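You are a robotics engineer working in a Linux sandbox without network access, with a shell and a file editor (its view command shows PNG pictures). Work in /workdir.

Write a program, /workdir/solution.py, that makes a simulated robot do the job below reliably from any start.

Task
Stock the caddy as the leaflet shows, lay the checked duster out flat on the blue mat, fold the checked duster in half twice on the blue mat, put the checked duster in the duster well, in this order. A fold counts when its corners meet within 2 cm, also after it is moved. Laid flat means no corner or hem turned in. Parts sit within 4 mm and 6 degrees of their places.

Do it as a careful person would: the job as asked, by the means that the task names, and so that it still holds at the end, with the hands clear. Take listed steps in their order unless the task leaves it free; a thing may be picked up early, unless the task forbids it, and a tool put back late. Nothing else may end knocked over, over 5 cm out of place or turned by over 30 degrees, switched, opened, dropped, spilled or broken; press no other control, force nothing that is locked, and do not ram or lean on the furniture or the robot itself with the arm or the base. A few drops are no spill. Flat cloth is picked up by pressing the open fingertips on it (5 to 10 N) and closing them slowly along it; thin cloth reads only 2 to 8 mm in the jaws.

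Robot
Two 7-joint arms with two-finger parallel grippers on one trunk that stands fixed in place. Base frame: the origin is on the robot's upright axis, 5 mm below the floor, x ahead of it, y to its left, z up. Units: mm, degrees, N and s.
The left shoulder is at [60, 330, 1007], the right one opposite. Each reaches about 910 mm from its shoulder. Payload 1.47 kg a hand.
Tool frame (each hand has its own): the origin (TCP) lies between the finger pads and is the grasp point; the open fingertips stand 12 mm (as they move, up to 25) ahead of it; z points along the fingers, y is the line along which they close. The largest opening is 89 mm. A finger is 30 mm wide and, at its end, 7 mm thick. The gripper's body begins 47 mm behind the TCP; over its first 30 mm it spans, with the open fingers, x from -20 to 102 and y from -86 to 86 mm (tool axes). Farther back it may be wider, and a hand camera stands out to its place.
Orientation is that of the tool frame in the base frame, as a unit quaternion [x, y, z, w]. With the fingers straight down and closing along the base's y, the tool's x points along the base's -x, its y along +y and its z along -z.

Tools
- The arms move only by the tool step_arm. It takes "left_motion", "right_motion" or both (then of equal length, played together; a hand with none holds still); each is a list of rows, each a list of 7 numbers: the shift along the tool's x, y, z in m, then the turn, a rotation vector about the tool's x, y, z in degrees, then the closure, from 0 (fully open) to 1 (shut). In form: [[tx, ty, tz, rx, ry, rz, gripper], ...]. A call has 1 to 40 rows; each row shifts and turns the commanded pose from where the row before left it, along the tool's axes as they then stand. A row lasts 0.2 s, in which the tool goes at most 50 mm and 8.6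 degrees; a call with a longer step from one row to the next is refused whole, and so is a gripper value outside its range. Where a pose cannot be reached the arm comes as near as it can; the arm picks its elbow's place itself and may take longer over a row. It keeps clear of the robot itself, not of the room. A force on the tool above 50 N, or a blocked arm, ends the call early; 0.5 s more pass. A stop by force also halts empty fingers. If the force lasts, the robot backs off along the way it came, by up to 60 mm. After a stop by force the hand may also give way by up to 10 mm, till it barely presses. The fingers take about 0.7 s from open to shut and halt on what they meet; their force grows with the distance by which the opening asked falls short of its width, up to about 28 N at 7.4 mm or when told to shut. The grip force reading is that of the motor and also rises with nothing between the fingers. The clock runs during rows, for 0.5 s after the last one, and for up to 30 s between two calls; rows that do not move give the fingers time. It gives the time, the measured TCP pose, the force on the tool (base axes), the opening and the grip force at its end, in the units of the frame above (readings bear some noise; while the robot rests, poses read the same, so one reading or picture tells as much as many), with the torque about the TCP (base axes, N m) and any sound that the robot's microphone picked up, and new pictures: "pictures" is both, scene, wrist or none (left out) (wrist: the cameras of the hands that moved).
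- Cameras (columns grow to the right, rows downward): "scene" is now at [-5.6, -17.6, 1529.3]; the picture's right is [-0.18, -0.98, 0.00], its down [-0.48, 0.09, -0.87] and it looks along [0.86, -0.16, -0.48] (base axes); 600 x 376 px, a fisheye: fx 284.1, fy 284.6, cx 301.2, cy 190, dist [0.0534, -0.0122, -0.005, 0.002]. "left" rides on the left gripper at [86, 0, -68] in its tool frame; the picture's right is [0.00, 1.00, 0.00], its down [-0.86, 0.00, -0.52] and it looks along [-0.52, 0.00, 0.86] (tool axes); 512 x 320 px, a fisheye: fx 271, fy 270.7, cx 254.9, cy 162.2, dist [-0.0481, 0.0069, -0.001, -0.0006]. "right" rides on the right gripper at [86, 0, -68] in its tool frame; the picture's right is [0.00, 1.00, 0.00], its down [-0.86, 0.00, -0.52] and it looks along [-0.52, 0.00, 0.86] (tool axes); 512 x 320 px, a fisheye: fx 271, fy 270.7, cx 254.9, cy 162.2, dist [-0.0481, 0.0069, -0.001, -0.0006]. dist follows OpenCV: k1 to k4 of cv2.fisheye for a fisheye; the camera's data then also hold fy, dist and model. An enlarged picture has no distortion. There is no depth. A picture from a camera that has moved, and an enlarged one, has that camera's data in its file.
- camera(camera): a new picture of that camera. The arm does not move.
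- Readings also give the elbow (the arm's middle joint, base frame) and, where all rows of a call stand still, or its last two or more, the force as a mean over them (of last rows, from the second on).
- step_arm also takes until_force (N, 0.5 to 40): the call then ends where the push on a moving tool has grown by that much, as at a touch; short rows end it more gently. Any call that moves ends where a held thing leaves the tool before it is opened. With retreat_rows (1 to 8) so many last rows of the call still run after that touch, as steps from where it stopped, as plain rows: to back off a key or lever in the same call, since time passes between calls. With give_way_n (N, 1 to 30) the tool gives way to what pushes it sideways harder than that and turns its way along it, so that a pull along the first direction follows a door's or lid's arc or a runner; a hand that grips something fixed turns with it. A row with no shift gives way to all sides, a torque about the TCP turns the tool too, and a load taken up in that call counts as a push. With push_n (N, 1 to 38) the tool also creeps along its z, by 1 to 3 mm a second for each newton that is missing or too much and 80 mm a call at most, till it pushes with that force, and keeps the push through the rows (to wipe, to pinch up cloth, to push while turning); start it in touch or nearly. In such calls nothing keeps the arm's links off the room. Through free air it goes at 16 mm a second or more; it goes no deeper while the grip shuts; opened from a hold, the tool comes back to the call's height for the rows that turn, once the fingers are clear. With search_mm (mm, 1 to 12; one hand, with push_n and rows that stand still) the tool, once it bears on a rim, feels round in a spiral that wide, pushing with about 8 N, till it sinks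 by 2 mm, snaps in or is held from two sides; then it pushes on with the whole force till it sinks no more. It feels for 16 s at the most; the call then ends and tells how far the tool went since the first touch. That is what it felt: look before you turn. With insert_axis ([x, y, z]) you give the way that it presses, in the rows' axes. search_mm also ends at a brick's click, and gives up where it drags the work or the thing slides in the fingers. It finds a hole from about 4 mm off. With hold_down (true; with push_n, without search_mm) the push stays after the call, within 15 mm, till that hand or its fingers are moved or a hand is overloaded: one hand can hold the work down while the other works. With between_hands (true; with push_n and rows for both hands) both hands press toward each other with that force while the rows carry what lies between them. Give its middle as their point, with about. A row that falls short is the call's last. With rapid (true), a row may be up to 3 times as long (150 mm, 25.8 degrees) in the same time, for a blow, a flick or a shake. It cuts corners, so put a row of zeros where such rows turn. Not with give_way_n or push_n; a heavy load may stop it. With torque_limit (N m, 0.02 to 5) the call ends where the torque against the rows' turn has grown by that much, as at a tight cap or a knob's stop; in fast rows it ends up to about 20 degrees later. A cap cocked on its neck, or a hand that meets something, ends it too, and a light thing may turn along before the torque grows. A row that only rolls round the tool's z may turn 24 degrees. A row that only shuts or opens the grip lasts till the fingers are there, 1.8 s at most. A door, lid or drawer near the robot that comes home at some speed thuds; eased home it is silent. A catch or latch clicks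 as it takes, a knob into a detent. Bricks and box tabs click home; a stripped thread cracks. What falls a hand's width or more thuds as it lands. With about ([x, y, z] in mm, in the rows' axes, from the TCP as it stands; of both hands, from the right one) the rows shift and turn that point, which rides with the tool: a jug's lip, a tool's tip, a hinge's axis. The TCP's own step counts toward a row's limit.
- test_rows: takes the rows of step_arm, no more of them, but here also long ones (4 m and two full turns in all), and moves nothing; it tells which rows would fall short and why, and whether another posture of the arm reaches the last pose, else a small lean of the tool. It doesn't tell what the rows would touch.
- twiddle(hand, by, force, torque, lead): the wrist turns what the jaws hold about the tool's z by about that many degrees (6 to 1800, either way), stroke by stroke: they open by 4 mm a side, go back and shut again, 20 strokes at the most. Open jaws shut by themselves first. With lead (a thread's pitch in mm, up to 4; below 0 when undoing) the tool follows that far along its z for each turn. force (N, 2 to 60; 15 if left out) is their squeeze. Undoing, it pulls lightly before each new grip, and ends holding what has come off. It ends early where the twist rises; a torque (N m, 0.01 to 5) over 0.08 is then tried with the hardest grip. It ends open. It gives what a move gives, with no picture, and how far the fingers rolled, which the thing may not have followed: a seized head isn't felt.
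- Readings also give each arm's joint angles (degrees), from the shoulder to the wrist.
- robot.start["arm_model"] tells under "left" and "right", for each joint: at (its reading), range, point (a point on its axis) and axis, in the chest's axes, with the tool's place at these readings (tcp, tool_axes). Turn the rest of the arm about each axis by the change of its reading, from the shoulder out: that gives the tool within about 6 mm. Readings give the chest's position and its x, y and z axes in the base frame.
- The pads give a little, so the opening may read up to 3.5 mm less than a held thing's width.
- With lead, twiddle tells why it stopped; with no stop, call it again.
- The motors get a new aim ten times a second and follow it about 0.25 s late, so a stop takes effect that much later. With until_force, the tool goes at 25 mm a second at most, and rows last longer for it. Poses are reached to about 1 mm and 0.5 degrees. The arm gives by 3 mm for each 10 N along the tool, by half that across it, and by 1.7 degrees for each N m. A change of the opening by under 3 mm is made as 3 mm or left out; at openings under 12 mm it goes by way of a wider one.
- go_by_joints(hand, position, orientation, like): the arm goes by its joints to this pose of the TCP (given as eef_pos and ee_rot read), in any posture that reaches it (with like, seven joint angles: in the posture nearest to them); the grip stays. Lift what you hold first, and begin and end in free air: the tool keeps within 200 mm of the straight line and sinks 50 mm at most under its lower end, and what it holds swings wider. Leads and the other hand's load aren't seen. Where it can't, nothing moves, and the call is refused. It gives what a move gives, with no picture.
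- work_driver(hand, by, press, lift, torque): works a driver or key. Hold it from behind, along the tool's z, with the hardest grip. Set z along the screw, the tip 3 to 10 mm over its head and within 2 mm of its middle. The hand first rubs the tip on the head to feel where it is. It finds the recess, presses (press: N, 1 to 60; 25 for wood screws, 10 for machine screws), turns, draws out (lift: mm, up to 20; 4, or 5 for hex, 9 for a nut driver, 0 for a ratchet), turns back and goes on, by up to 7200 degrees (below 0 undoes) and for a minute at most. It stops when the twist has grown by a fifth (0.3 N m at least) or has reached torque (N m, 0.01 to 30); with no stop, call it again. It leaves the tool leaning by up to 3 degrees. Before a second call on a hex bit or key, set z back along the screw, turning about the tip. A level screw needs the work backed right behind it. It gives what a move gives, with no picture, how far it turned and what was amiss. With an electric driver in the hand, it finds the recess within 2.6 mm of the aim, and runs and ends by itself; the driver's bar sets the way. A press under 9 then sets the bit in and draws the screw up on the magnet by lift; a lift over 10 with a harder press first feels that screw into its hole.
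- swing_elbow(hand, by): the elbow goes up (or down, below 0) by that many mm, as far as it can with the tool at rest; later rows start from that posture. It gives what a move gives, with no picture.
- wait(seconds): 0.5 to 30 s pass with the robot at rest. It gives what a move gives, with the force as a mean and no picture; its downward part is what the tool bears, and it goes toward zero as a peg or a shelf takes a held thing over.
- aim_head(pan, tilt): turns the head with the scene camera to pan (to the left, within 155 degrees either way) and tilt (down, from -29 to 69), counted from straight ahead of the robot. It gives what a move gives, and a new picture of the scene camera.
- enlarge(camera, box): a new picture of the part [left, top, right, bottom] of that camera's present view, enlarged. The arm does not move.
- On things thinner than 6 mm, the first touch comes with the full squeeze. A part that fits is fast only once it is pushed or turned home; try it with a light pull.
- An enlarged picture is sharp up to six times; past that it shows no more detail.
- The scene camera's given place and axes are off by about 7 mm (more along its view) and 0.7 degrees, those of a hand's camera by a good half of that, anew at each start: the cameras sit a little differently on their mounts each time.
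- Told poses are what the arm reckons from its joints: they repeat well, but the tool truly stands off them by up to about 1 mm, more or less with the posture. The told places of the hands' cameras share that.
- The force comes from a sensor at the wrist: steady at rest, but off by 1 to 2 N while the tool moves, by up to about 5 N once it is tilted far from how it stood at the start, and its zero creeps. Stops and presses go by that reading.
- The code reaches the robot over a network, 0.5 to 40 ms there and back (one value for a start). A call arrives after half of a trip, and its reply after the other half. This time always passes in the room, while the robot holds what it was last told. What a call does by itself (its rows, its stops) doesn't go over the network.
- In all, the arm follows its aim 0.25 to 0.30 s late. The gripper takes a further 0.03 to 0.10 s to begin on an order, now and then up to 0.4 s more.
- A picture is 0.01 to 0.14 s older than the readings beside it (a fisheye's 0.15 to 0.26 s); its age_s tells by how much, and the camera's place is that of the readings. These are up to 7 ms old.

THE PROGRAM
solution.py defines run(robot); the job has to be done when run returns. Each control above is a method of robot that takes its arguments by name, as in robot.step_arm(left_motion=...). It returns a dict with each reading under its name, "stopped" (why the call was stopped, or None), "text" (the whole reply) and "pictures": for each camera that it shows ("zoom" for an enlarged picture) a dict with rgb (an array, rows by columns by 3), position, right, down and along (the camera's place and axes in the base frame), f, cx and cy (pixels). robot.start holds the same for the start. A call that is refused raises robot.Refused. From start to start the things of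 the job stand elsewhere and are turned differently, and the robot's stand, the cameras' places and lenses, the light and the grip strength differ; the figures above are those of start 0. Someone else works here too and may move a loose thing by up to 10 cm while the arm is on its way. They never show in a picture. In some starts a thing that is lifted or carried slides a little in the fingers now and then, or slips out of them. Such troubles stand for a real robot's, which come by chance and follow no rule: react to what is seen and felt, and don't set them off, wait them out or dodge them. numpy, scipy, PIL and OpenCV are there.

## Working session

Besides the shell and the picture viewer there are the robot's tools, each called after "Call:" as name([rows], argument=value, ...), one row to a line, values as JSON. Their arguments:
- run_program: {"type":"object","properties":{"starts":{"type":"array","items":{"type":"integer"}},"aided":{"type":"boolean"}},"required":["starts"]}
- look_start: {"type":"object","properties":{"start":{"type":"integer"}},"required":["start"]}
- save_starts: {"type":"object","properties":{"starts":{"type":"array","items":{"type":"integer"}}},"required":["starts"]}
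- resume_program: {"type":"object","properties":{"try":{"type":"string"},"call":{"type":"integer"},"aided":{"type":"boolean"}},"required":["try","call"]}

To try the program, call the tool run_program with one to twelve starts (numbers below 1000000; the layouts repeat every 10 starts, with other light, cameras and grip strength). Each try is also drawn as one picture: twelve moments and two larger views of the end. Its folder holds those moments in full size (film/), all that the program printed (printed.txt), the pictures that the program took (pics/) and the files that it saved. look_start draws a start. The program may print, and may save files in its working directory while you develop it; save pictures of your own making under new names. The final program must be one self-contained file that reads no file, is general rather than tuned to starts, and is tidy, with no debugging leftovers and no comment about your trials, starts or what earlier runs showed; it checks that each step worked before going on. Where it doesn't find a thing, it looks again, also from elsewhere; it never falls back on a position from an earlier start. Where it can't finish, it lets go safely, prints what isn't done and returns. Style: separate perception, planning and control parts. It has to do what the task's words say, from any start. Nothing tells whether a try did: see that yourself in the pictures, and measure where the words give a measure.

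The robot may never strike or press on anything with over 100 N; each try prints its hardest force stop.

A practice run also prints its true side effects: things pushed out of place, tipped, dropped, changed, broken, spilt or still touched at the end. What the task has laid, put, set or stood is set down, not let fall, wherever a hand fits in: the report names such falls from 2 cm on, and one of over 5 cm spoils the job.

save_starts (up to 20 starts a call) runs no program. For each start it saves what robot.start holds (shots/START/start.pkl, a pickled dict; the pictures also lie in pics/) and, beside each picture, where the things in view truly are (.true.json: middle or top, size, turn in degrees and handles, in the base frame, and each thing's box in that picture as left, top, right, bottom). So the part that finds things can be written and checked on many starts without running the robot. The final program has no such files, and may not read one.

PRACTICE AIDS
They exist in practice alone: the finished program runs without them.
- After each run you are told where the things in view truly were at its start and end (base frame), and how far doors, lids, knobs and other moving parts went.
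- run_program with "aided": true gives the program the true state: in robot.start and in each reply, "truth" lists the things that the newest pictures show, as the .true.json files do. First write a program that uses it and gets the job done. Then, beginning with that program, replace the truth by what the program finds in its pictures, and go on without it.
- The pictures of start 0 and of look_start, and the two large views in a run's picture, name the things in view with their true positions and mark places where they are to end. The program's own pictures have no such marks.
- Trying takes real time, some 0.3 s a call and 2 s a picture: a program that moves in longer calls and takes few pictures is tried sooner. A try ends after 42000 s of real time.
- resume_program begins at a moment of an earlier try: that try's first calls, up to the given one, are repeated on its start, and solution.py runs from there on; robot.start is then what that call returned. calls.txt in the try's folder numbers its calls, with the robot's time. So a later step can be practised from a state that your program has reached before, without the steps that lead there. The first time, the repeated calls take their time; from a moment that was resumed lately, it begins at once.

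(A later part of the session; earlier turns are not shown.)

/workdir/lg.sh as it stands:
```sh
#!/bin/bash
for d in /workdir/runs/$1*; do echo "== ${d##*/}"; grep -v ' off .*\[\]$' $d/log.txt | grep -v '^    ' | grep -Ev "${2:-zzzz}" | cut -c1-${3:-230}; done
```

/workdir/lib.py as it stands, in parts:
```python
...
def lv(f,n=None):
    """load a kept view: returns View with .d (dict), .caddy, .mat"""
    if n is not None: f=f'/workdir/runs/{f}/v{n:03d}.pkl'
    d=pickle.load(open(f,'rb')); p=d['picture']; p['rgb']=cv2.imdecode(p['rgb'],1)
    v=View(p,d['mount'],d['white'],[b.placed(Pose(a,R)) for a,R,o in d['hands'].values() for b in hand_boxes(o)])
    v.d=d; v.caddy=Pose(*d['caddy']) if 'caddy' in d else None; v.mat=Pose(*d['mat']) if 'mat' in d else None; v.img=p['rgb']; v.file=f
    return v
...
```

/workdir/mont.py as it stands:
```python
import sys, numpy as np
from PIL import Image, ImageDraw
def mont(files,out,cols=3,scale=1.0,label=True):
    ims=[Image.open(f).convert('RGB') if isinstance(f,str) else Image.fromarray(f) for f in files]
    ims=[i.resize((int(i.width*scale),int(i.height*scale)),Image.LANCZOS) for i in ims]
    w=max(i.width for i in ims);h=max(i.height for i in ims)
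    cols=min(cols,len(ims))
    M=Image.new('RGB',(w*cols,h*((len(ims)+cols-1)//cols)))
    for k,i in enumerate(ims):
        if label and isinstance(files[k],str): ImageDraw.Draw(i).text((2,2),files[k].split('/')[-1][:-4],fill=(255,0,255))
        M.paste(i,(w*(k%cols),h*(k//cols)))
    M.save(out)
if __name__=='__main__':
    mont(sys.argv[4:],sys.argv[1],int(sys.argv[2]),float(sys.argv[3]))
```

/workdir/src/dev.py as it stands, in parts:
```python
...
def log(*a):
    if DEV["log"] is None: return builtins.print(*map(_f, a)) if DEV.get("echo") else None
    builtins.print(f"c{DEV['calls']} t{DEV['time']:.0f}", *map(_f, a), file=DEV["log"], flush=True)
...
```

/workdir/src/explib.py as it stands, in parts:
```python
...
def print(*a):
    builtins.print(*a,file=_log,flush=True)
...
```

```bash
cd /workdir && cat src/dev.py src/p6_plan.py src/p90_site.py; cat exp/s1.py exp/s2.py exp/k1.py mksite.py show.py
```

```text
# ---------------- DEV ONLY ----------------
import pickle, builtins, time, traceback, os
np.set_printoptions(precision=1, suppress=True, linewidth=200)
DEV = dict(truth={}, time=0.0, calls=0, n=0, log=None, all=[])
def _f(a):
    if isinstance(a, (float, np.floating)): return f"{a:.2f}"
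    if isinstance(a, Pose): return f"<{a.p} yaw {a.yaw:.1f} z {a.R[:,2].round(2).tolist()}>"
    if isinstance(a, (list, tuple)): return "[" + " ".join(_f(x) for x in a) + "]"
    if isinstance(a, dict): return "{" + " ".join(f"{k}:{_f(x)}" for k, x in a.items()) + "}"
    return str(a)
def log(*a):
    if DEV["log"] is None: return builtins.print(*map(_f, a)) if DEV.get("echo") else None
    builtins.print(f"c{DEV['calls']} t{DEV['time']:.0f}", *map(_f, a), file=DEV["log"], flush=True)
class Spy:
    def __init__(self, robot):
        self.robot, self.start, self.Refused = robot, robot.start, robot.Refused
        DEV["log"] = open("log.txt", "w"); self.note(robot.start)
    def note(self, r):
        DEV["time"] = r.get("time", DEV["time"])
        if "left_elbow" in r:
            with open("states.pkl", "ab") as f: pickle.dump(dict(call=DEV["calls"], **{k: v for k, v in r.items() if k.startswith(("left_", "right_"))}), f)
        if r.get("pictures") and r.get("truth"):
            DEV["all"] = r["truth"]
            for t in r["truth"]: DEV["truth"][t["name"]] = t
    def __getattr__(self, name):
        def call(**kw):
            r = getattr(self.robot, name)(**kw); DEV["calls"] += 1; self.note(r); return r
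        return call
def keep_view(name, picture, view, cams):
    DEV["n"] += 1; view.number = DEV["n"]
    site = DEV.get("site")
    fr = {k: (f.p, f.R) for k, f in (("caddy", site.caddy), ("mat", site.mat)) if f is not None} if site else {}
    pic = dict(picture); pic["rgb"] = cv2.imencode(".png", picture["rgb"])[1]
    pickle.dump(dict(name=name, picture=pic, mount=cams.mounts[name], mounts=cams.mounts, white=cams.whites[name], truth=DEV["all"], call=DEV["calls"], tag=DEV.get("tag"),
                     hands={h: (cams.arms.pose(h).p, cams.arms.pose(h).R, cams.arms.opening(h)) for h in HANDS}, **fr), open(f"v{DEV['n']:03d}.pkl", "wb"))
def true_frame(name):
    t = DEV["truth"].get(name)
    return t and Pose(t["top"], turn_z(t["yaw"] + 90))
def off_truth(frame, name):
    t = true_frame(name)
    return None if t is None else np.r_[frame.p - t.p, wrap(frame.yaw - t.yaw)]
def true_corners():
    t = DEV["truth"].get("checked duster")
    return None if t is None else np.array(t["own_corners"])
def guarded(main):
    def run(robot):
        try: main(Spy(robot))
        except Exception as e:
            log(traceback.format_exc()); builtins.print("EXC", repr(e)[:200])
    return run
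def cloth_truth(mat):
    t = DEV["truth"].get("checked duster")
    return "" if t is None else str(mat.local(true_corners()).round().astype(int).tolist()).replace(" ", "") + f" open {t['lies_open']} top {int(t['top_z'] - mat.p[2])}"
def log_cloth(D, sheet):
    log("LOOK", sheet.view.number, f"share {sheet.share:.2f}", sheet.sides().round().astype(int), f"rag {sheet.raggedness():.0f}", "|", cloth_truth(D.mat))
def log_truth(D, tag):
    if not DEV["truth"]: return
    DEV["tag"] = tag; v = D.site.cameras.look("scene", D.mat.p if norm(D.arms.pose("left").p - D.site.caddy.p) > 150 else D.site.caddy.p, 300)
    log("  ", tag, v.number, cloth_truth(D.mat))
def spread_of(tag):
    K = true_corners(); d = norm(K[:, None] - K); M = DEV["site"].mat; L = M.local(K)
    if tag == "F1":
        o = np.argsort(L[:, 1]); log("RESULT F1", (L[o[0]] - L[o[1]]).round(), (L[o[2]] - L[o[3]]).round(), round(d[o[0], o[1]]), round(d[o[2], o[3]]))
    else: log("RESULT", tag, round(d.max()), str((L - at_height(L.mean(0), L[:, 2].min())).round().astype(int).tolist()).replace(" ", ""))
def part_error(part, pose, full=False):
    T = [t for t in DEV["all"] if t["name"].split()[-1] == part.name.split()[-1]]
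    if pose is None or not T: return "-"
    t = min(T, key=lambda t: norm(pose.p - t["centre"])); tilt = np.degrees(np.arccos(np.clip(pose.R[2, 2], -1, 1)))
    if full: return f"{pose.p - t['centre']} yaw {wrap(pose.yaw - t['yaw'] + 90, 180):.1f} tilt {tilt:.0f}/{t['tilt']}"
    return f"{norm(pose.p - t['centre']):.1f}" + (f"(t{tilt:.0f}/{t['tilt']})" if abs(tilt - t["tilt"]) > 3 else "")


# ======================================================================================
# Planning: what the arms can reach
# ======================================================================================

SHOULDERS = {"left": vec(60, 330, 1007), "right": vec(60, -330, 1007)}
FINGERS_DOWN = np.diag([1.0, -1.0, -1.0])


def leaning(lean):
    """The turn that leans downward fingers toward the level vector lean, by its length."""
    return turn([lean[1], -lean[0], 0])


def tool_pose(p, yaw=0.0, lean=(0, 0)):
    """A tool pose whose camera side points along yaw."""
    return Pose(p, leaning(lean) @ turn_z(yaw) @ FINGERS_DOWN)


def azimuth(hand, point):
    return heading(point - SHOULDERS[hand])


def tool_coordinates(hand, pose, roll=0.0):
    """Position, yaw and lean of a tool pose, with the yaw that needs the wrist's roll nearest to roll."""
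    along = pose.R[:, 2]
    lean = np.degrees(np.arccos(np.clip(-along[2], -1, 1))) * unit(along[:2])
    middle = azimuth(hand, pose.p) + roll
    return np.r_[pose.p, middle + wrap(heading(leaning(-lean) @ pose.R[:, 0]) - middle), lean]


def wrist_roll(hand, pose):
    return tool_coordinates(hand, pose)[3] - azimuth(hand, pose.p)


def wrist_place(hand, pose):
    along = pose.R[:, 2]
    flange = pose.p - 247 * along
    inward = SHOULDERS[hand] - flange
    return flange + 76 * unit(inward - (inward @ along) * along)


def spare_reach(hand, pose):
    """How much farther the arm could stretch at this tool pose; negative if it is out of reach."""
    return 640 - float(norm(wrist_place(hand, pose) - SHOULDERS[hand]))


def wrist_bend(hand, pose):
    """The angle from the tool up to the forearm; where it passes zero, the wrist flips over."""
    arm = wrist_place(hand, pose) - SHOULDERS[hand]
    span = norm(arm)
    forearm = np.arcsin(arm[2] / span) - np.arccos(min((351 ** 2 + span ** 2 - 298 ** 2) / (2 * 351 * span), 1))
    return float(np.degrees(forearm - np.arctan2(pose.R[2, 2], pose.R[:2, 2] @ unit(arm[:2])))) - 13


def reachable(hand, pose):
    return spare_reach(hand, pose) >= 0 and wrist_bend(hand, pose) >= 8 and abs(wrist_roll(hand, pose)) <= 145


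def within_reach(hand, pose):
    """The pose, leaned away from the shoulder by as little as brings it within reach."""
    for lean in range(0, 80, 2):
        leaned = Pose(pose.p, leaning(lean * toward(azimuth(hand, pose.p))) @ pose.R)
        if spare_reach(hand, leaned) >= 0:
            break
    return leaned


PARKED = {"left": tool_pose([540, 600, 1100]), "right": tool_pose([540, -590, 1100])}
PARKED_JOINTS = [-30, 15, 0, 80, 0, 85, -30]
CLEAR_OF_MAT = {"left": tool_pose([600, 400, 1080]), "right": PARKED["right"]}


class Relief:
    """The heights of the things on the table, as a map with a margin round each of them."""
    CORNER, CELL, SHAPE = vec(200, -800), 2.0, (520, 900)

    def __init__(self, mat, boxes, margin=4):
        self.mat, self.level = mat, mat.p[2]
        self.heights = np.full(self.SHAPE, self.level, np.float32)
        for corners in sorted((box.corners() for box in boxes), key=lambda c: c[:, 2].max()):
            cells = 16 * (corners[:, :2] - self.CORNER)[:, ::-1] / self.CELL
            cv2.fillConvexPoly(self.heights, cv2.convexHull(cells.astype(np.int32)), corners[:, 2].max(), shift=4)
        across = 2 * int(margin / self.CELL) + 1
        self.heights = cv2.dilate(self.heights, cv2.getStructuringElement(cv2.MORPH_ELLIPSE, (across, across)))

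    def bears(self, points):
        """Which points lie between the table's front edge, just before the mat, and the end of the arms' reach."""
        return np.abs(self.mat.local(points)[..., 0] - 35) < MAT_SIZE[0] / 2 + 75

    def clearance(self, points):
        cells = np.clip(np.rint((points[..., :2] - self.CORNER) / self.CELL), 0, np.subtract(self.SHAPE, 1)).astype(int)
        return (points[..., 2] - self.heights[cells[..., 0], cells[..., 1]]).min(-1)

    def under_hand(self, pose, opening):
        """How far the hand could sink from this pose before it touches something."""
        return self.clearance(pose(hand_points(round(opening))))


@dataclass
class Option:
    """A pose that a hand could take, and how much speaks against it."""
    hand: str
    pose: Pose
    cost: float

    def balls(self):
        """The hand and the arm as balls (x, y, z, radius)."""
        wrist, shoulder = wrist_place(self.hand, self.pose), SHOULDERS[self.hand]
        elbow = (wrist + shoulder) / 2 + UP * np.sqrt(max(325 ** 2 - norm(wrist - shoulder) ** 2 / 4, 0))
        return np.vstack([np.column_stack([self.pose(HAND_BALLS[:, :3]), HAND_BALLS[:, 3]]),
                          np.insert(np.linspace([wrist, shoulder], elbow, 6).reshape(-1, 3), 3, ARM_RADIUS, axis=1)])


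def arm_gap(a, b, rise=0):
    """The least distance between two arms, with the first raised by rise."""
    return float((norm(a.balls[:, None, :3] + rise * UP - b.balls[:, :3]) - a.balls[:, None, 3] - b.balls[:, 3]).min())


def choose(options, rises=(0,)):
    """The cheapest choice of one option for each hand in which the arms keep clear of each other."""
    for choice in sorted(itertools.product(*options), key=lambda c: sum(option.cost for option in c)):
        if len(choice) == 1 or all(arm_gap(*choice, rise) > 20 for rise in rises):
            return {option.hand: option for option in choice}
    raise Trouble("the hands cannot get there")


def moving_order(starts, paths):
    """Whether the hands best follow their paths together or one after the other, as groups of hands."""
    def room(order):
        stands, gaps = {hand: [Option(hand, starts[hand], 0)] for hand in HANDS}, []
        for group in order:
            for hand in group:
                knots = [tool_coordinates(hand, within_reach(hand, pose)) for pose in (starts[hand], *paths[hand])]
                stands[hand] = [Option(hand, tool_pose(c[:3], c[3], c[4:]), 0)
                                for a, b in zip(knots, knots[1:]) for c in np.linspace(a, b, 9)[1:]]
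            gaps += [arm_gap(*(s[min(k, len(s) - 1)] for s in stands.values())) for k in range(len(stands[group[0]]))]
            stands = {hand: s[-1:] for hand, s in stands.items()}
        return np.minimum(np.array(gaps) - 70, 0).min()

    return max([[list(paths)], *([[hand] for hand in order] for order in itertools.permutations(paths))], key=room)


# ======================================================================================
# The job: finding the workplace
# ======================================================================================

WORK_AHEAD = vec(700, 150, 755)


class Site:
    """The robot with its workplace: where the caddy and the mat are, and how the cameras sit."""

    def __init__(self, robot):
        self.arms = Arms(robot)
        self.cameras = Cameras(robot, self.arms)
        self.caddy = self.mat = None
        self.parts = {}

    def obstacles(self, without=None):
        """The boxes of the caddy, its board and the parts as last seen."""
        return ([box.placed(self.caddy) for box in CADDY + BOARD]
                + [part.box(pose) for part, pose in self.parts.items() if part is not without])

    def relief(self, more=(), without=None, margin=4):
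        return Relief(self.mat, [*self.obstacles(without), *more], margin)

    def follow_caddy(self, view):
        """Takes note if the caddy has been shifted."""
        hidden_by = [part.box(pose) for part, pose in self.parts.items()]
        frame, support = fit_model(view, self.caddy, CADDY_RIMS, (5, 3, 2), (10, 10, 0.01, 2), hidden_by)
        log("caddy", frame.p - self.caddy.p, frame.yaw - self.caddy.yaw, support)  # DEV
        if support < 0.5:
            guess = match_model(view, CADDY_MODEL, self.caddy, (290, 400), (0,), range(-30, 31, 2))
            frame, support = fit_model(view, guess, CADDY_RIMS, (8, 5, 3, 2), (30, 30, 0.01, 5), hidden_by)
        if support > 0.5 and norm(frame(CADDY[0].corners()) - self.caddy(CADDY[0].corners())).max() > 1.5:
            self.caddy = frame

    def survey(self):
        self.arms.park(PARKED)
        for pan, tilt in ((8, 48), (25, 44), (-12, 44)):
            self.cameras.aim_head(pan, tilt)
            view = self.cameras.look("scene", turn_z(pan - 8) @ WORK_AHEAD, 650)
            around, yaws = Pose(WORK_AHEAD), range(-20, 21, 2)
            self.caddy = match_model(view, CADDY_MODEL, around, (400, 800), (0,), yaws)
            self.mat = match_model(view, MAT_MODEL, around.shifted(TABLE_LEVEL * UP), (400, 900), (0,), yaws)
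            if self.calibrate_hands() and self.calibrate_head():
                return
        raise Trouble("the caddy and the mat were not found")

    def calibrate_hands(self):
        """The left camera looks at the caddy and the right one at the mat, each from four sides."""
        frames = {"left": self.caddy * Pose([0, 130, 0]), "right": self.mat * Pose([0, 0, 65])}
        views = {hand: [] for hand in HANDS}
        for at, yaw, lean in (((-70, -30, 200), -80, (10, -12)), ((-180, 0, 210), 0, (58, 0)),
                              ((-70, 30, 200), 80, (10, 12)), ((-60, 0, 200), 0, (25, 0))):
            self.arms.move({hand: within_reach(hand, frames[hand] * tool_pose(at, yaw, lean)) for hand in HANDS},
                           settle=3)
            for hand in HANDS:
                views[hand].append(self.cameras.look(hand, frames[hand].p, 300))
        supports = self.fit_hands(views)
        log("hands", supports, self.cameras.mounts, off_truth(self.caddy, "duster well"), off_truth(self.mat, "blue mat"))  # DEV
        self.arms.park(PARKED)
        return min(supports) > 0.55

    def fit_hands(self, views):
        mounts = self.cameras.mounts
        mounts["left"], self.caddy, first = calibrate(views["left"], CADDY_MODEL, self.caddy, 24)
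        level = Pose([*self.mat.p[:2], self.caddy.p[2] + TABLE_LEVEL], self.mat.R)
        mounts["right"], self.mat, second = calibrate(views["right"], MAT_MODEL, level, 0)
        return first, second

    def calibrate_head(self):
        """Finds the head camera's mounting error from the caddy and the mat, whose places are known by now."""
        views = [self.cameras.look("scene", self.caddy([0, 70, 0]), 270), self.cameras.look("scene", self.mat.p, 320)]
        self.cameras.mounts["scene"], support = fit_mount(views, (CADDY_MODEL, MAT_MODEL), (self.caddy, self.mat))
        log("head", support, self.cameras.mounts["scene"])  # DEV
        return support > 0.55
def main(robot):
    site = DEV["site"] = Site(robot); site.survey(); D = Duster(site); D.spread()
run = guarded(main)
def main(robot):
    site = DEV["site"] = Site(robot); site.survey(); D = Duster(site)
    for cycle in range(2):
        try:
            c = D.spread(); log("FLAT", cloth_truth(D.mat)); D.fold_once(c); D.look(); spread_of("F1"); D.fold_again(); S = D.look(); spread_of("F2")
            D.arms.closure["left"] = 0; D.arms.travel({"left": peek_pose("left", S.middle - 20 * D.ahead)}, settle=3); DEV["tag"] = "top"; site.cameras.look("left", S.middle, 125)
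        except Trouble as e: log("TROUBLE", e); D.let_go()
    D.stow(); D.arms.park(PARKED); DEV["tag"] = "top"; site.cameras.look("scene", site.caddy.p, 150); spread_of("WELL")
run = guarded(main)
def main(robot):
    site = DEV["site"] = Site(robot); site.survey(); S = Stocker(site); S.stock()
    print([p.name for p in S.missing()], DEV["calls"])
run = guarded(main)
import sys,glob,pickle,numpy as np
m={};w={}
for f in sorted(glob.glob(f'/workdir/runs/{sys.argv[1]}/v*.pkl')):
    d=pickle.load(open(f,'rb')); m[d['name']]=np.array(d['mount']).tolist(); w[d['name']]=np.array(d['white']).tolist()
    if 'mounts' in d: m={k:np.array(v).tolist() for k,v in d['mounts'].items()}
open('/workdir/tmp/site.py','w').write(f'''def resume_site(robot):
    site = DEV["site"] = Site(robot); site.cameras.aim_head(8, 48)
    site.caddy, site.mat = Pose{tuple(a.tolist() for a in d['caddy'])}, Pose{tuple(a.tolist() for a in d['mat'])}
    site.cameras.mounts = {{k: np.array(v) for k, v in {m}.items()}}; site.cameras.whites = {{k: np.array(v) for k, v in {w}.items()}}
    return site
''')
"""show.py run_glob scale tags... : montage of kept views (rows = runs)"""
import sys,glob,pickle,cv2,numpy as np
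from mont import mont
pat,scale,tags=sys.argv[1],float(sys.argv[2]),sys.argv[3:]
cols=None
if tags and tags[0].startswith('cols='): cols=int(tags.pop(0)[5:])
rows=[]
for r in sorted(glob.glob('/workdir/runs/'+pat)):
    row=[]
    for f in sorted(glob.glob(r+'/v[0-9]*.pkl')):
        d=pickle.load(open(f,'rb')); n=int(f[-7:-4])
        if (not tags and d['tag']) or d['tag'] in tags or str(n) in tags or any('-' in t and t[0].isdigit() and int(t.split('-')[0])<=n<=int(t.split('-')[1]) for t in tags):
            im=cv2.imdecode(d['picture']['rgb'],1); im=cv2.resize(im,(int(600*scale),)*2,interpolation=cv2.INTER_AREA)
            im=np.clip(im*min(2.0,200/np.percentile(im,98)),0,255).astype(np.uint8)
            cv2.putText(im,f"{r.split('start')[-1]}:{n} {d['tag']}",(2,12),0,.42,(255,0,255),1); row.append(im)
    if row: rows.append(row)
if cols: mont(sum(rows,[]),'/workdir/tmp/a.png',cols)
else:
    n=max(map(len,rows)); mont(sum([r+[r[0]*0]*(n-len(r)) for r in rows],[]),'/workdir/tmp/a.png',n)
```

```bash
cd /workdir && cat src/p1_base.py lib.py; ls runs | tail -50 | tr '\n' ' '
```

```text
"""Stock a blackboard caddy, then spread, fold and stow the checked duster.

Lengths are in mm and angles in degrees, in the robot's base frame unless said otherwise.
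The file has five parts: models of the things, perception, planning, control and the job.
"""
import contextlib
import functools
import itertools
from dataclasses import dataclass

import cv2
import numpy as np
from scipy import ndimage
from scipy.spatial.transform import Rotation

# ======================================================================================
# Geometry and models of the things
# ======================================================================================

UP = np.array([0.0, 0.0, 1.0])
HANDS = ("left", "right")


class Trouble(Exception):
    """A step did not work out as planned."""


def vec(*values):
    return np.array(values, float)


def norm(v):
    return np.linalg.norm(v, axis=-1)


def unit(v):
    v = np.asarray(v, float)
    return v / np.maximum(norm(v), 1e-9)[..., None]


def wrap(angle, period=360.0):
    return (angle + period / 2) % period - period / 2


def heading(v):
    return float(np.degrees(np.arctan2(v[1], v[0])))


def toward(angle):
    """The level unit vector with this heading."""
    return vec(np.cos(np.radians(angle)), np.sin(np.radians(angle)), 0)


def at_height(point, z):
    return vec(point[0], point[1], z)


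def turn(rotvec):
    return cv2.Rodrigues(np.radians(np.asarray(rotvec, float)))[0]


def turn_z(angle):
    return turn([0, 0, angle])


def angle_between(a, b):
    """The angle between two rotation matrices."""
    return float(np.degrees(np.arccos(np.clip((np.trace(a.T @ b) - 1) / 2, -1, 1))))


class Pose:
    """A rigid frame: origin p and axes R (columns). Calling it maps points out of the frame."""

    def __init__(self, p=(0, 0, 0), R=None):
        self.p = np.array(p, float)
        self.R = np.eye(3) if R is None else np.array(R, float)

    def __call__(self, points):
        return np.asarray(points, float) @ self.R.T + self.p

    def __mul__(self, other):
        return Pose(self(other.p), self.R @ other.R)

    def local(self, points):
        return (np.asarray(points, float) - self.p) @ self.R

    def inverse(self):
        return Pose(-self.p @ self.R, self.R.T)

    def shifted(self, shift):
        return Pose(self.p + shift, self.R)

    def nudged(self, change):
        """This frame after a shift and a turn (six numbers) along its own axes."""
        return self * Pose(change[:3], turn(change[3:]))

    def slid(self, change):
        """This frame after a shift along the base's axes and a turn about the vertical."""
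        return Pose(self.p + change[:3], turn_z(change[3]) @ self.R)

    @property
    def yaw(self):
        return heading(self.R[:, 0])


@dataclass
class Box:
    pose: Pose
    size: np.ndarray
    kind: str = ""

    @staticmethod
    def spanning(xs, ys, zs, kind=""):
        span = np.array([xs, ys, zs], float)
        return Box(Pose(span.mean(1)), np.ptp(span, axis=1), kind)

    def placed(self, frame):
        return Box(frame * self.pose, self.size, self.kind)

    def corners(self):
        return self.pose(np.array(list(itertools.product((-0.5, 0.5), repeat=3))) * self.size)

    def distance(self, points):
        """Signed distance of points from the surface, negative inside."""
        out = np.abs(self.pose.local(points)) - self.size / 2
        return norm(np.maximum(out, 0)) + np.minimum(out.max(-1), 0)

    def hit(self, origin, rays):
        """How far each ray runs before it enters the box; infinite where it misses."""
        start, way = self.pose.local(origin), rays @ self.pose.R
        way = np.where(np.abs(way) < 1e-9, 1e-9, way)
        a, b = (-self.size / 2 - start) / way, (self.size / 2 - start) / way
        enter, leave = np.minimum(a, b).max(-1), np.maximum(a, b).min(-1)
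        return np.where((enter < leave) & (enter > 0), enter, np.inf)

    def edge_points(self, spacing):
        """Points along the twelve edges, and the edges' directions there."""
        points, directions = [], []
        for axis in range(3):
            count = max(1, int(self.size[axis] / spacing))
            for signs in itertools.product((-0.5, 0.5), repeat=2):
                row = np.tile(np.insert(signs, axis, 0.0), (count, 1))
                row[:, axis] = (np.arange(count) + 1) / (count + 1) - 0.5
                points.append(row * self.size)
                directions.append(np.tile(self.pose.R[:, axis], (count, 1)))
        return self.pose(np.vstack(points)), np.vstack(directions)

    def face_points(self, spacing):
        """Points spread over the six faces, and the outward directions there."""
        points, normals = [], []
        for axis, side in itertools.product(range(3), (-1, 1)):
            spans = [np.linspace(-s / 2, s / 2, 2 * max(int(s / spacing), 1) + 1)[1::2] for s in self.size]
            spans[axis] = [side * self.size[axis] / 2]
            points.append(np.array(list(itertools.product(*spans))))
            normals.append(np.tile(side * self.pose.R[:, axis], (len(points[-1]), 1)))
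        return self.pose(np.vstack(points)), np.vstack(normals)


@dataclass
class Rim:
    """A level rectangle that shows as an edge: its inside (sign 1) or outside (-1) has the mark."""
    centre: tuple
    size: tuple
    mark: str
    sign: int = 1
    leeway: float = 0.03
    sides: tuple = ((0, -1), (1, -1), (1, 1), (0, 1))

    def points(self):
        """Points along the sides, and the outward directions there."""
        points, outward = [], []
        for axis, side in self.sides:
            length = self.size[1 - axis]
            row = np.zeros((int(1.5 * np.sqrt(length)), 3))
            row[:, axis] = side * self.size[axis] / 2
            row[:, 1 - axis] = np.linspace(-1, 1, len(row)) * (length / 2 - 5)
            points.append(row + self.centre)
            outward.append(np.tile(side * np.eye(3)[axis], (len(row), 1)))
        return np.vstack(points), np.vstack(outward)


@dataclass
class Model:
    """A thing that lies level: its boxes, how much each of their colours tells, and its rims."""
    boxes: list
    weights: dict
    rims: list


def walls(centre, inner, thickness, height, kind):
    """The four walls round a rectangular pocket."""
    (x, y), a, b, t = centre, inner[0] / 2, inner[1] / 2, thickness
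    return ([Box.spanning((x + s * a, x + s * (a + t)), (y - b - t, y + b + t), (0, height), kind) for s in (-1, 1)]
            + [Box.spanning((x - a, x + a), (y + s * b, y + s * (b + t)), (0, height), kind) for s in (-1, 1)])

import glob,pickle,time,sys
for _f in sorted(glob.glob('/workdir/src/p[0-9]*.py'))+['/workdir/src/dev.py']: exec(compile(open(_f).read(),_f,'exec'))
from mont import mont
DEV['echo']=True
np.set_printoptions(precision=2,suppress=True,linewidth=170)
def load(s): return pickle.load(open(f'/workdir/runs/008_start{s}/views.pkl','rb'))
def tr(S,n): return [t for t in S['truth'] if t['name']==n]
def lv(f,n=None):
    """load a kept view: returns View with .d (dict), .caddy, .mat"""
    if n is not None: f=f'/workdir/runs/{f}/v{n:03d}.pkl'
    d=pickle.load(open(f,'rb')); p=d['picture']; p['rgb']=cv2.imdecode(p['rgb'],1)
    v=View(p,d['mount'],d['white'],[b.placed(Pose(a,R)) for a,R,o in d['hands'].values() for b in hand_boxes(o)])
    v.d=d; v.caddy=Pose(*d['caddy']) if 'caddy' in d else None; v.mat=Pose(*d['mat']) if 'mat' in d else None; v.img=p['rgb']; v.file=f
    return v
def draw_rims(v,frame,rims,img=None,col=(255,0,255)):
    img=v.img.copy() if img is None else img
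    for r in rims:
        for u in v.project(frame(r.points()[0])): cv2.circle(img,(int(u[0]*8),int(u[1]*8)),8,col,-1,cv2.LINE_AA,3)
    return img
def grey(a): return np.dstack([np.clip(a*255,0,255).astype(np.uint8)]*3)
def tf(v,name):
    t=[t for t in v.d['truth'] if t['name']==name]
    return Pose(t[0]['top'],turn_z(t[0]['yaw']+90)) if t else None
def tk(v):
    t=[t for t in v.d['truth'] if t['name']=='checked duster']
    return np.array(t[0]['own_corners']) if t else np.zeros((0,3))
def draw_sil(S,K=(),lines=False,tips=None):
    im=grey(.4+S.lines*8) if lines else np.clip(S.rgb*200/max(1,np.percentile(S.rgb,98)),0,255).astype(np.uint8)
    px=lambda p:tuple(int(round(a)) for a in S.pixels_at(p))
    for t in S.tips() if tips is None else tips:
        for d in (t.onward,t.backward): cv2.line(im,px(t.p),px(t.p+30*d),(255,0,255),1,cv2.LINE_AA)
        cv2.putText(im,f'{t.trueness:.2f}',px(t.p-22*t.inward+[4,-16,0]),0,.5,(255,255,255),1)
    for k in K: cv2.circle(im,px(S.view.on_level(S.view.project(k),S.frame.p[2])),5,(0,255,0),1)
    return im[70:520,70:590]
def sil(v): return Silhouette(v, v.mat * Pose([-6, -4, 0]), MAT_SIZE / 2 + [7, 10])
def draw_sil(S,K=()):
    im=np.clip(S.rgb*210/max(1,np.percentile(S.rgb,98)),0,255).astype(np.uint8).copy()
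    cv2.polylines(im,[S.pixels_at(S.outline).round().astype(np.int32)],True,(255,0,255),1)
    for k in K: cv2.circle(im,tuple(S.pixels_at(k).round().astype(int).tolist()),3,(0,255,0),-1)
    return im[::-1,::-1].copy()
def states(run):
    out=[]
    with open(f'/workdir/runs/{run}/states.pkl','rb') as f:
        while True:
            try: out.append(pickle.load(f))
            except EOFError: return out
def bright(im,size=None):
    im=np.clip(im*min(2.5,210/np.percentile(im,98)),0,255).astype(np.uint8)
    return im if size is None else cv2.resize(im,size,interpolation=cv2.INTER_AREA)
def draw_part(v,part,pose,size=150,half=75,poses=()):
    im=bright(v.img).copy(); u=v.project(pose.p); h=half*v.scale_at(pose.p)
    M=np.array([[size/2/h,0,size/2-u[0]*size/2/h],[0,size/2/h,size/2-u[1]*size/2/h]]); im=cv2.warpAffine(im,M,(size,size))
    for P,c in zip((pose,*poses),((0,255,0),(255,0,255))):
        for q in v.project(P(part.contour(P.local(v.pose.p))[0]))@M[:,:2].T+M[:,2]: cv2.circle(im,tuple((q*8).astype(int).tolist()),4,c,-1,cv2.LINE_AA,3)
    return im
013_start1 013_start3 013_start5 013_start6 014_start5 015_start5 016_start5 017_start5 018_start5 019_start5 020_start5 021_start5 022_start5 023_start5 024_start5 025_start5 026_start5 027_start5 028_start5 029_start5 030_start5 031_start4 031_start5 031_start7 031_start9 032_start7 033_start7 034_start7 035_start20 035_start21 035_start23 035_start24 035_start25 035_start26 035_start27 035_start29 036_start31 036_start38 036_start39 037_start32 037_start34 037_start37 037_start38 037_start39 038_start40 038_start43 038_start44 038_start45 038_start46 038_start49 
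```

```bash
cd /workdir && python3 - <<'E'
from lib import *
v=lv('035_start25',30)
print([t for t in v.d['truth'] if t['name']=='checked duster'])
E
./lg.sh 035_start29 'pair' 260 | head -60
```

```text
[{'name': 'checked duster', 'centre': [675.0, -54.0, 742.0], 'corners': [[534.0, 78.0, 753.0], [540.0, -190.0, 740.0], [794.0, -199.0, 743.0], [808.0, 88.0, 742.0]], 'top_z': 753.0, 'own_corners': [[540.0, -190.0, 740.0], [797.0, -175.0, 751.0], [808.0, 88.0, 742.0], [534.0, 78.0, 753.0]], 'lies_open': 0.93}]
== 035_start29
c2 t7    restore left [-64.  21.  46.  75. -15.  91. -20.] [-30.  16.   1.  74.  -0.  89. -29.] None
c16 t26 hands [0.99 0.90] {scene:[0. 0. 0. 0. 0. 0.] left:[-2.5  0.5  2.9 -0.  -0.2  0.1] right:[ 2.2  1.4 -5.9 -0.3 -0.1 -0.1]} [ 0.4 -0.   0.3  0.4] [0.2 0.  0.3 0.6]
c18 t33    restore right [  3.  18. -40.  77.  11.  89. -36.] [-28.  15.  -1.  76.   0.  89. -28.] None
c20 t33 head 0.84 [ 6.5  5.8 -8.2  0.3  0.8 -0.2]
c22 t36 LOOK 12 share 0.34 [141 175 137 242] rag 17 | [[60,14,1],[-18,-16,7],[126,-133,1],[125,12,1]] open 0.3 top 60
c22 t36 foot 190.00 115 163.95
c24 t37 LOOK 13 share 0.34 [141 176 137 242] rag 17 | [[60,14,1],[-18,-16,7],[126,-133,1],[125,12,1]] open 0.3 top 60
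c30 t50 gather 14 [[right [ 16.4 -19. ] [90. -0.  8.] 41 3.80]] [[-1.9  0.2  6.9]]
c34 t62 LOOK 15 share 0.35 [190 254 164 130] rag 42 | [[-104,124,1],[-66,-56,95],[-63,103,19],[-41,110,2]] open 0.29 top 103
c40 t74 gather 16 [[left [-35.1 115.2] [10.  0.  0.] 41 10.80]] [[-0.3  1.2  6.5]]
c42 t81 width 235.16 [-0.4  1.6  0.3] [10.80 3.80]
c44 t87    down 17 [[34,155,3],[84,-94,16],[-117,-101,2],[-24,126,1]] open 0.61 top 28
c49 t99 LOOK 18 share 0.71 [229 263 198 283] rag 24 | [[78,172,3],[94,-52,26],[-65,-77,1],[18,166,1]] open 0.63 top 39
c55 t114 gather 19 [[left [ 39.  176.2] [-160.    4.    1.] 41 2.10]] [[-0.4  1.   7. ]]
c60 t123 gather 20 [[right [-40.7 -54.6] [141.   0.   0.] 41 2.10]] [[-0.8 -1.5  7.2]]
c62 t131 width 277.78 [-0.3  1.4  0.2] [2.10 1.80]
c64 t138    down 21 [[-114,186,1],[-156,-68,15],[95,-131,9],[95,90,11]] open 0.85 top 41
c69 t145 LOOK 22 share 0.96 [287 291 270 284] rag 20 | [[-111,185,1],[-157,-69,15],[105,-130,16],[138,113,40]] open 0.89 top 39
c75 t160 gather 23 [[left [-95.4 172.7] [-128.    0.    0.] 27 1.80]] [[-1.6  0.3  6.6]]
c80 t168 gather 24 [[right [-135.5  -69.1] [139.   0.   0.] 27 2.10]] [[-0.3 -1.2  6.2]]
c82 t176 width 282.28 [-0.9  1.6  0.3] [1.80 2.10]
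c84 t182    down 25 [[101,146,17],[108,-118,31],[-154,-138,1],[-169,135,1]] open 0.92 top 30
c89 t191 LOOK 26 share 1.01 [295 283 282 287] rag 5 | [[107,147,18],[126,-128,10],[-154,-138,1],[-169,135,1]] open 0.93 top 17
c92 t195 peek 28 [[[ 121.3 -123.5] 10.02] [[104.9 135.2] 19.38]]
c95 t198 peek 30 [[[-155.7 -142.9] 7.95] [[-167.   132.7] 5.73]]
c101 t210 gather 31 [[left [ 95.1 124.2] [-38.  19. -15.] 27 2.10]] [[0.2 1.5 7.5]]
c106 t218 gather 32 [[right [ 111.5 -111.1] [38. 19. 15.] 27 1.80]] [[ 0.6 -1.2  6.7]]
c108 t224 width 241.08 [-0.5  1.5  0.3] [2.40 1.80]
c110 t231    down 33 [[95,155,27],[105,-78,23],[-170,-95,1],[-164,183,1]] open 0.92 top 26
c115 t240 LOOK 34 share 1.02 [292 281 288 291] rag 6 | [[112,166,25],[113,-94,13],[-170,-95,1],[-164,183,1]] open 0.93 top 24
c118 t244 peek 36 [[[105.3 -92.9] 11.91] [[105.1 157.2] 25.97]]
c121 t247 peek 38 [[[-171.9 -100.4] 5.55] [[-162.4  180.6] 5.20]]
c127 t258 gather 39 [[left [ 93.9 147.6] [-43.  15. -14.] 27 2.40]] [[1.3 1.3 6.4]]
c132 t267 gather 40 [[right [ 94.8 -82.2] [48. 16. 18.] 27 2.40]] [[ 0.2 -1.6  6.9]]
c134 t273 width 237.24 [-0.6  1.   0.5] [2.40 2.10]
c136 t279    down 41 [[103,150,7],[108,-72,24],[-165,-94,1],[-160,185,1]] open 0.9 top 24
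c141 t288 LOOK 42 share 1.01 [292 274 284 293] rag 8 | [[115,160,8],[117,-91,10],[-165,-94,1],[-160,185,1]] open 0.91 top 15
c144 t293 peek 44 [[[111.8 -89.2] 9.25] [[115.2 165.3] 14.17]]
c147 t296 peek 46 [[[-167.2  -99.4] 5.37] [[-158.1  183.7] 4.66]]
c153 t307 gather 47 [[left [101.3 156.5] [-43.  18. -16.] 27 1.80]] [[1.1 1.  6.5]]
c158 t316 gather 48 [[right [101.7 -81.8] [49. 18. 21.] 27 2.40]] [[ 0.4 -1.5  7. ]]
c160 t322 width 239.46 [-0.8  0.9 -0.1] [1.80 2.40]
c162 t328    down 49 [[104,149,6],[106,-77,23],[-165,-108,1],[-164,172,1]] open 0.9 top 23
c167 t336 LOOK 50 share 1.01 [295 273 287 293] rag 6 | [[117,155,5],[117,-99,11],[-165,-108,1],[-164,172,1]] open 0.91 top 15
c170 t340 peek 52 [[[113.1 -97.6] 10.73] [[118.5 160.8] 6.41]]
c173 t342 peek 54 [[[-168.  -113.2] 6.16] [[-161.6  170.3] 4.97]]
c173 t342 misfit 21.74
c179 t354 gather 55 [[left [105.3 153.6] [-42.  18. -16.] 27 2.10]] [[0.9 1.4 6.9]]
c184 t362 gather 56 [[right [101.5 -92.5] [50. 18. 21.] 27 2.40]] [[ 0.4 -1.8  6.5]]
c186 t369 width 244.51 [-0.6  0.8  0.4] [2.10 2.40]
c188 t375    down 57 [[106,147,5],[105,-82,21],[-169,-104,1],[-153,177,1]] open 0.9 top 22
c193 t382 LOOK 58 share 1.00 [298 273 280 293] rag 6 | [[119,151,3],[114,-103,11],[-169,-104,1],[-155,176,1]] open 0.93 top 13
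c199 t396 gather 59 [[left [-141.   163.1] [-133.    0.    0.] 27 2.10]] [[-1.   0.8  7.5]]
c204 t404 gather 60 [[right [-154.   -99.2] [142.   0.   0.] 27 0.00]] [[-1.2 -1.6  5.8]]
c212 t416 gather 61 [[right [-151.2  -96.5] [142.   0.   0.] 31 1.80]] [[-1.6 -1.7  7.3]]
c214 t424 width 272.62 [-0.8  1.3  0.1] [2.10 1.80]
c216 t430    down 62 [[-160,119,11],[-137,-144,4],[109,-111,12],[104,147,8]] open 0.92 top 25
c221 t439 LOOK 63 share 1.02 [296 291 280 291] rag 7 | [[-161,119,11],[-137,-144,4],[142,-114,14],[108,147,13]] open 0.95 top 13
c224 t443 peek 65 [[[ 145.1 -111.3] 15.72] [[109.1 142.7] 21.28]]
```

```bash
cd /workdir && ./lg.sh 034 'pair' 260 | head -40; cat mont.py ortho.py
```

```text
== 034_start7
c5 t208    restore left [-59.  28.  72.  80. -27.  90.  10.] [-11.  14.   4.  81.  -1.  85.  -7.] None
c6 t210    restore right [ 19.  27. -67.  75.  25.  93. -44.] [-28.  15.  -0.  76.   0.  89. -29.] None
c7 t210 LOOK 1 share 1.03 [295 287 294 296] rag 19 | [[102,76,10],[119,-184,2],[-152,-196,2],[-147,84,2]] open 0.96 top 21
c7 t210 foot 181.00 112 93.26
c9 t211 LOOK 2 share 1.03 [296 287 293 296] rag 20 | [[102,76,10],[119,-184,2],[-152,-196,2],[-147,84,2]] open 0.96 top 21
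c14 t229 gather left [690. -29. 756. -84.   0.  -4.] 2.40
c18 t239 gather right [ 716. -290.  756.  -84.    0.    0.] 1.90
c19 t239    pinched 3 [[92,76,9],[90,-187,2],[-136,-199,2],[-128,83,2]] open 0.85 top 19
c21 t242    up 4 [[-20,68,61],[-24,-188,58],[-28,-186,45],[-25,85,76]] open 0.1 top 190
c23 t249    down 5 [[-137,74,2],[-127,-186,9],[-140,-193,10],[-126,85,6]] open 0.49 top 19
c29 t259 LOOK 6 share 0.53 [145 301 162 280] rag 21 | [[-137,74,2],[-132,-182,9],[-147,-189,9],[-127,85,6]] open 0.5 top 15
c34 t278 gather right [ 639. -162.  756.    2.    0.    0.] 4.80
c35 t278    pinched 7 [[-133,64,2],[-136,-165,9],[-158,-157,6],[-123,74,6]] open 0.43 top 35
c37 t281    up 8 [[-130,-52,50],[-134,-66,51],[-160,-78,72],[-119,-45,47]] open 0.07 top 189
c39 t288    down 9 [[-140,10,8],[-153,-2,2],[-124,-16,5],[-146,16,13]] open 0.24 top 24
c45 t296 LOOK 10 share 0.27 [153 147 149 146] rag 11 | [[-142,10,8],[-155,-3,2],[-125,-17,5],[-148,15,13]] open 0.25 top 21
import sys, numpy as np
from PIL import Image, ImageDraw
def mont(files,out,cols=3,scale=1.0,label=True):
    ims=[Image.open(f).convert('RGB') if isinstance(f,str) else Image.fromarray(f) for f in files]
    ims=[i.resize((int(i.width*scale),int(i.height*scale)),Image.LANCZOS) for i in ims]
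    w=max(i.width for i in ims);h=max(i.height for i in ims)
    cols=min(cols,len(ims))
    M=Image.new('RGB',(w*cols,h*((len(ims)+cols-1)//cols)))
    for k,i in enumerate(ims):
        if label and isinstance(files[k],str): ImageDraw.Draw(i).text((2,2),files[k].split('/')[-1][:-4],fill=(255,0,255))
        M.paste(i,(w*(k%cols),h*(k//cols)))
    M.save(out)
if __name__=='__main__':
    mont(sys.argv[4:],sys.argv[1],int(sys.argv[2]),float(sys.argv[3]))
"""ortho.py run_glob [scale] [cols] [tag]: plan views"""
from lib import *
ims=[]; sc=float(sys.argv[2]) if len(sys.argv)>2 else .8
for f in sorted(glob.glob(f'/workdir/runs/{sys.argv[1]}/v*.pkl')):
    if pickle.load(open(f,'rb'))['tag']==(sys.argv[4] if len(sys.argv)>4 else 's'):
        v=lv(f); im=cv2.resize(draw_sil(sil(v),tk(v)),None,fx=sc,fy=sc,interpolation=cv2.INTER_AREA); cv2.putText(im,f.split('start')[-1],(2,12),0,.42,(255,255,255),1); ims.append(im)
mont(ims,'/workdir/tmp/a.png',int(sys.argv[3]) if len(sys.argv)>3 else 3)
```

```bash
cd /workdir && python3 show.py '035_start29' .62 cols=4 25 26 27 28 49 50 51 52 62 63 64 65 && python3 -c "
from PIL import Image; print(Image.open('/workdir/tmp/a.png').size)"
```

```text
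(1488, 1116)
```

View /workdir/tmp/a.png

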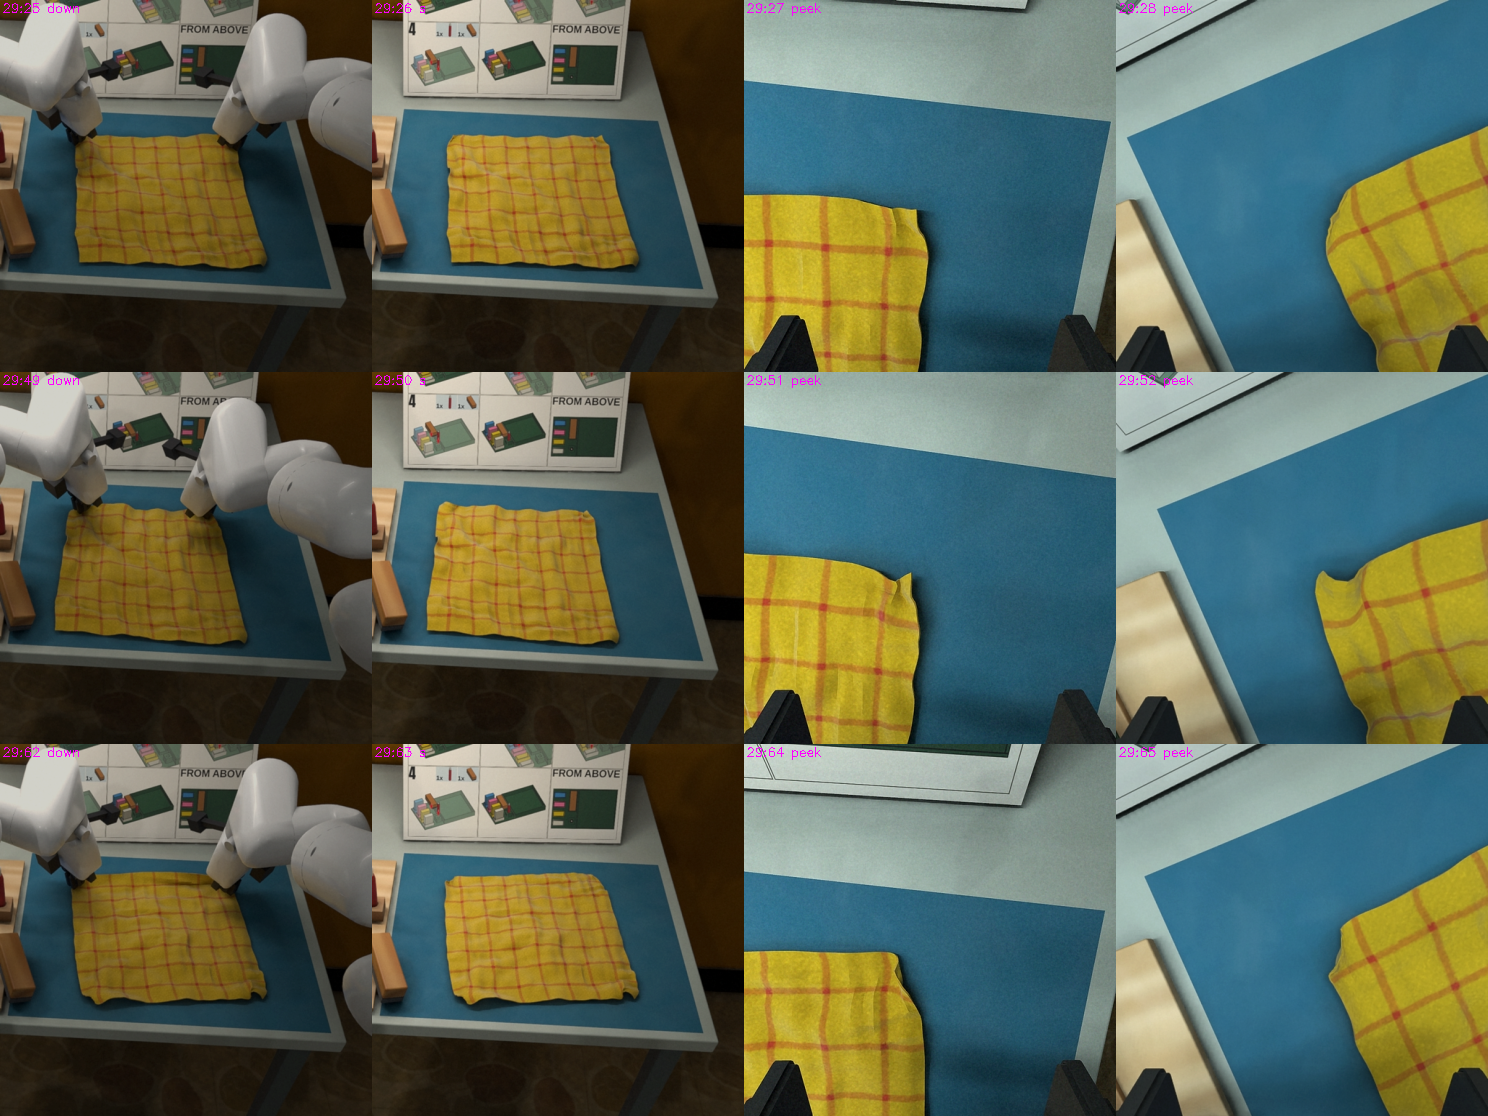

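```bash
cd /workdir && cat > tmp/st.py <<'E'
import glob,re,ast,numpy as np,sys
for r in sorted(sum([glob.glob(f'runs/{p}*') for p in sys.argv[1:]],[])):
    out=[];ops=[];w=None;down=None
    for l in open(r+'/log.txt'):
        m=re.search(r'gather \d+ \[\[(\w+) .*\] (\d+) ([\d.]+)\]\]',l)
        if m: ops.append(m[2])
        m=re.search(r'width ([\d.]+)',l)
        if m: w=round(float(m[1]))
        m=re.search(r'down \d+ (\[\[.*\]\]) open',l)
        if m: down=np.array(ast.literal_eval(m[1]))
        m=re.search(r'LOOK.*\| (\[\[.*\]\]) open ([\d.]+)',l)
        if m and down is not None:
            K=np.array(ast.literal_eval(m[1]))
            out.append(f"{ops[-1] if ops else '?'}w{w}:"+",".join(('P' if d[0]>50 else '')+str(k[2]) for d,k in zip(down,K))+f"({m[2][1:]})"); ops=[];down=None
    print(r[5:],' '.join(out))
E
python3 tmp/st.py 031 035
```

```text
031_start4 ?w225:46,P32,2,2(.31)
031_start5 ?w307:2,11,P2,2(.49) ?w223:2,18,P2,2(.49) ?w292:8,P2,11,P8(.42) ?w275:P10,15,7,P16(.9) ?w251:P26,15,8,P16(.91)
031_start7 ?w312:23,P12,2,P7(.5) ?w262:2,11,P10,P22(.93) ?w261:P10,P2,2,2(.96) ?w272:P13,P2,2,2(.94) ?w264:2,9,P12,P13(.95) ?w282:P14,P8,2,2(.96)
031_start9 ?w209:P3,P24,1,P7(.4) ?w194:P23,P26,1,P14(.37) ?w388:P10,7,P13,8(.55) ?w266:20,P15,P16,6(.93) ?w247:12,P14,P11,5(.93) ?w267:1,3,P12,P6(.96) ?w231:1,3,P15,P8(.94) ?w274:P19,P10,1,3(.96)
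035_start20 41w265:2,P20,1,1(.68)
035_start21 41w234:P1,1,P1,1(.42) 50w233:1,2,P1,9(.32) 41w282:P19,16,2,7(.66) 41w252:P41,P1,30,7(.58) 41w202:P14,P1,45,7(.57) 41w259:P16,14,P31,3(.33) 41w177:P4,P29,1,P3(.23) 41w312:P1,10,P5,1(.56) 41w182:10,5,P21,P12(.65) 41w327:11,P28,1,P13(.43) 41w196:P13,P17,P8,14(.43) 41w226:6,P1,P22,14(.54) 41w329:P20,9,P14,23(.44) 41w270:P2,20,P36,12(.32) 41w291:10,P15,1,P6(.5) 41w274:9,P33,3,P14(.45) 41w266:P10,1,P1,P44(.54) 41w220:P1,P13,15,1(.55) 41w234:P1,P10,16,12(.66) 41w307:12,P5,21,P16(.4) 41w287:12,P7,19,P23(.41) 41w290:12,P4,20,P23(.41) 41w224:12,4,P15,P30(.73)
035_start23 41w212:5,P2,P15,3(.49) 41w197:P26,37,2,P14(.82) 27w272:4,P2,P11,2(.92) 31w269:P13,P16,2,12(.93) 27w264:2,2,P12,P6(.96)
035_start24 41w208:P19,P11,9,P1(.51) 41w201:1,P18,P9,10(.78) 31w269:P16,1,4,P10(.92) 27w267:P1,P10,18,1(.94) 27w252:P1,P10,1,1(.93) 27w266:P16,1,19,P12(.9) 27w252:P21,1,11,P16(.91) 27w266:P1,P9,14,1(.95) 27w258:P1,P9,1,1(.92) 27w271:P14,1,36,P13(.91) 27w240:P23,1,11,P17(.9) 27w277:P1,P7,1,1(.96) 27w269:8,6,P11,P11(.93) 27w257:8,2,P13,P12(.94) 27w275:P1,P10,21,1(.93) 36w239:P2,P11,1,1(.92) 27w260:P15,1,55,P14(.89) 27w248:P16,1,36,P15(.92) 27w261:P7,P9,1,1(.94) 41w234:2,P5,7,P12(.35)
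035_start25 45w209:P28,P3,P2,P2(.29) 41w245:3,2,8,P16(.55) 41w252:2,P13,P4,15(.93) 27w248:2,P11,P13,15(.92) 27w246:2,P11,P13,15(.93) 27w245:2,P10,P13,15(.92) 27w244:2,P9,P12,15(.92) 27w247:2,P9,P12,15(.92) 27w248:2,P9,P12,15(.91) 27w257:2,P9,P12,15(.92) 27w265:2,P8,P12,15(.92) 27w258:2,P9,P12,15(.93) 27w263:2,P10,P14,15(.93) 27w259:2,P9,P14,15(.92) 27w246:2,P11,P13,15(.92) 27w244:2,P11,P12,15(.93) 27w252:2,P10,P13,15(.92) 27w240:2,P12,P13,15(.93) 27w254:2,P11,P13,15(.93) 27w247:2,P11,P12,15(.91) 27w248:2,P10,P11,15(.91) 27w251:2,P11,P12,15(.92) 27w238:2,P11,P13,15(.89) 27w254:2,P13,P11,15(.92) 27w248:2,P13,P13,15(.91) 27w248:2,P13,P12,15(.91) 27w249:2,P12,P12,15(.9) 27w243:2,P11,P12,15(.92) 27w244:2,P11,P12,15(.93)
035_start26 41w198:P1,P1,P1,2(.45) 41w288:3,P56,14,P13(.42)
035_start27 41w421:-734,-723,-726,P-731(.23)
035_start29 41w235:3,P26,1,1(.63) 41w278:1,15,P16,P40(.89) 27w282:P18,P10,1,1(.93) 27w241:P25,P13,1,1(.93) 27w237:P8,P10,1,1(.91) 27w239:P5,P11,1,1(.91) 27w245:P3,P11,1,1(.93) 31w273:11,4,P14,P13(.95) 27w235:11,4,P15,P13(.97) 27w240:11,4,P17,P12(.94) 27w230:11,4,P12,P9(.94) 27w250:11,4,P16,P9(.94) 27w225:11,4,P12,P11(.93) 27w252:11,4,P21,P9(.94) 27w242:11,4,P9,P9(.94) 27w255:11,4,P20,P9(.94) 27w243:11,4,P10,P8(.95) 27w259:11,4,P26,P9(.93) 27w240:11,4,P30,P9(.94)
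```

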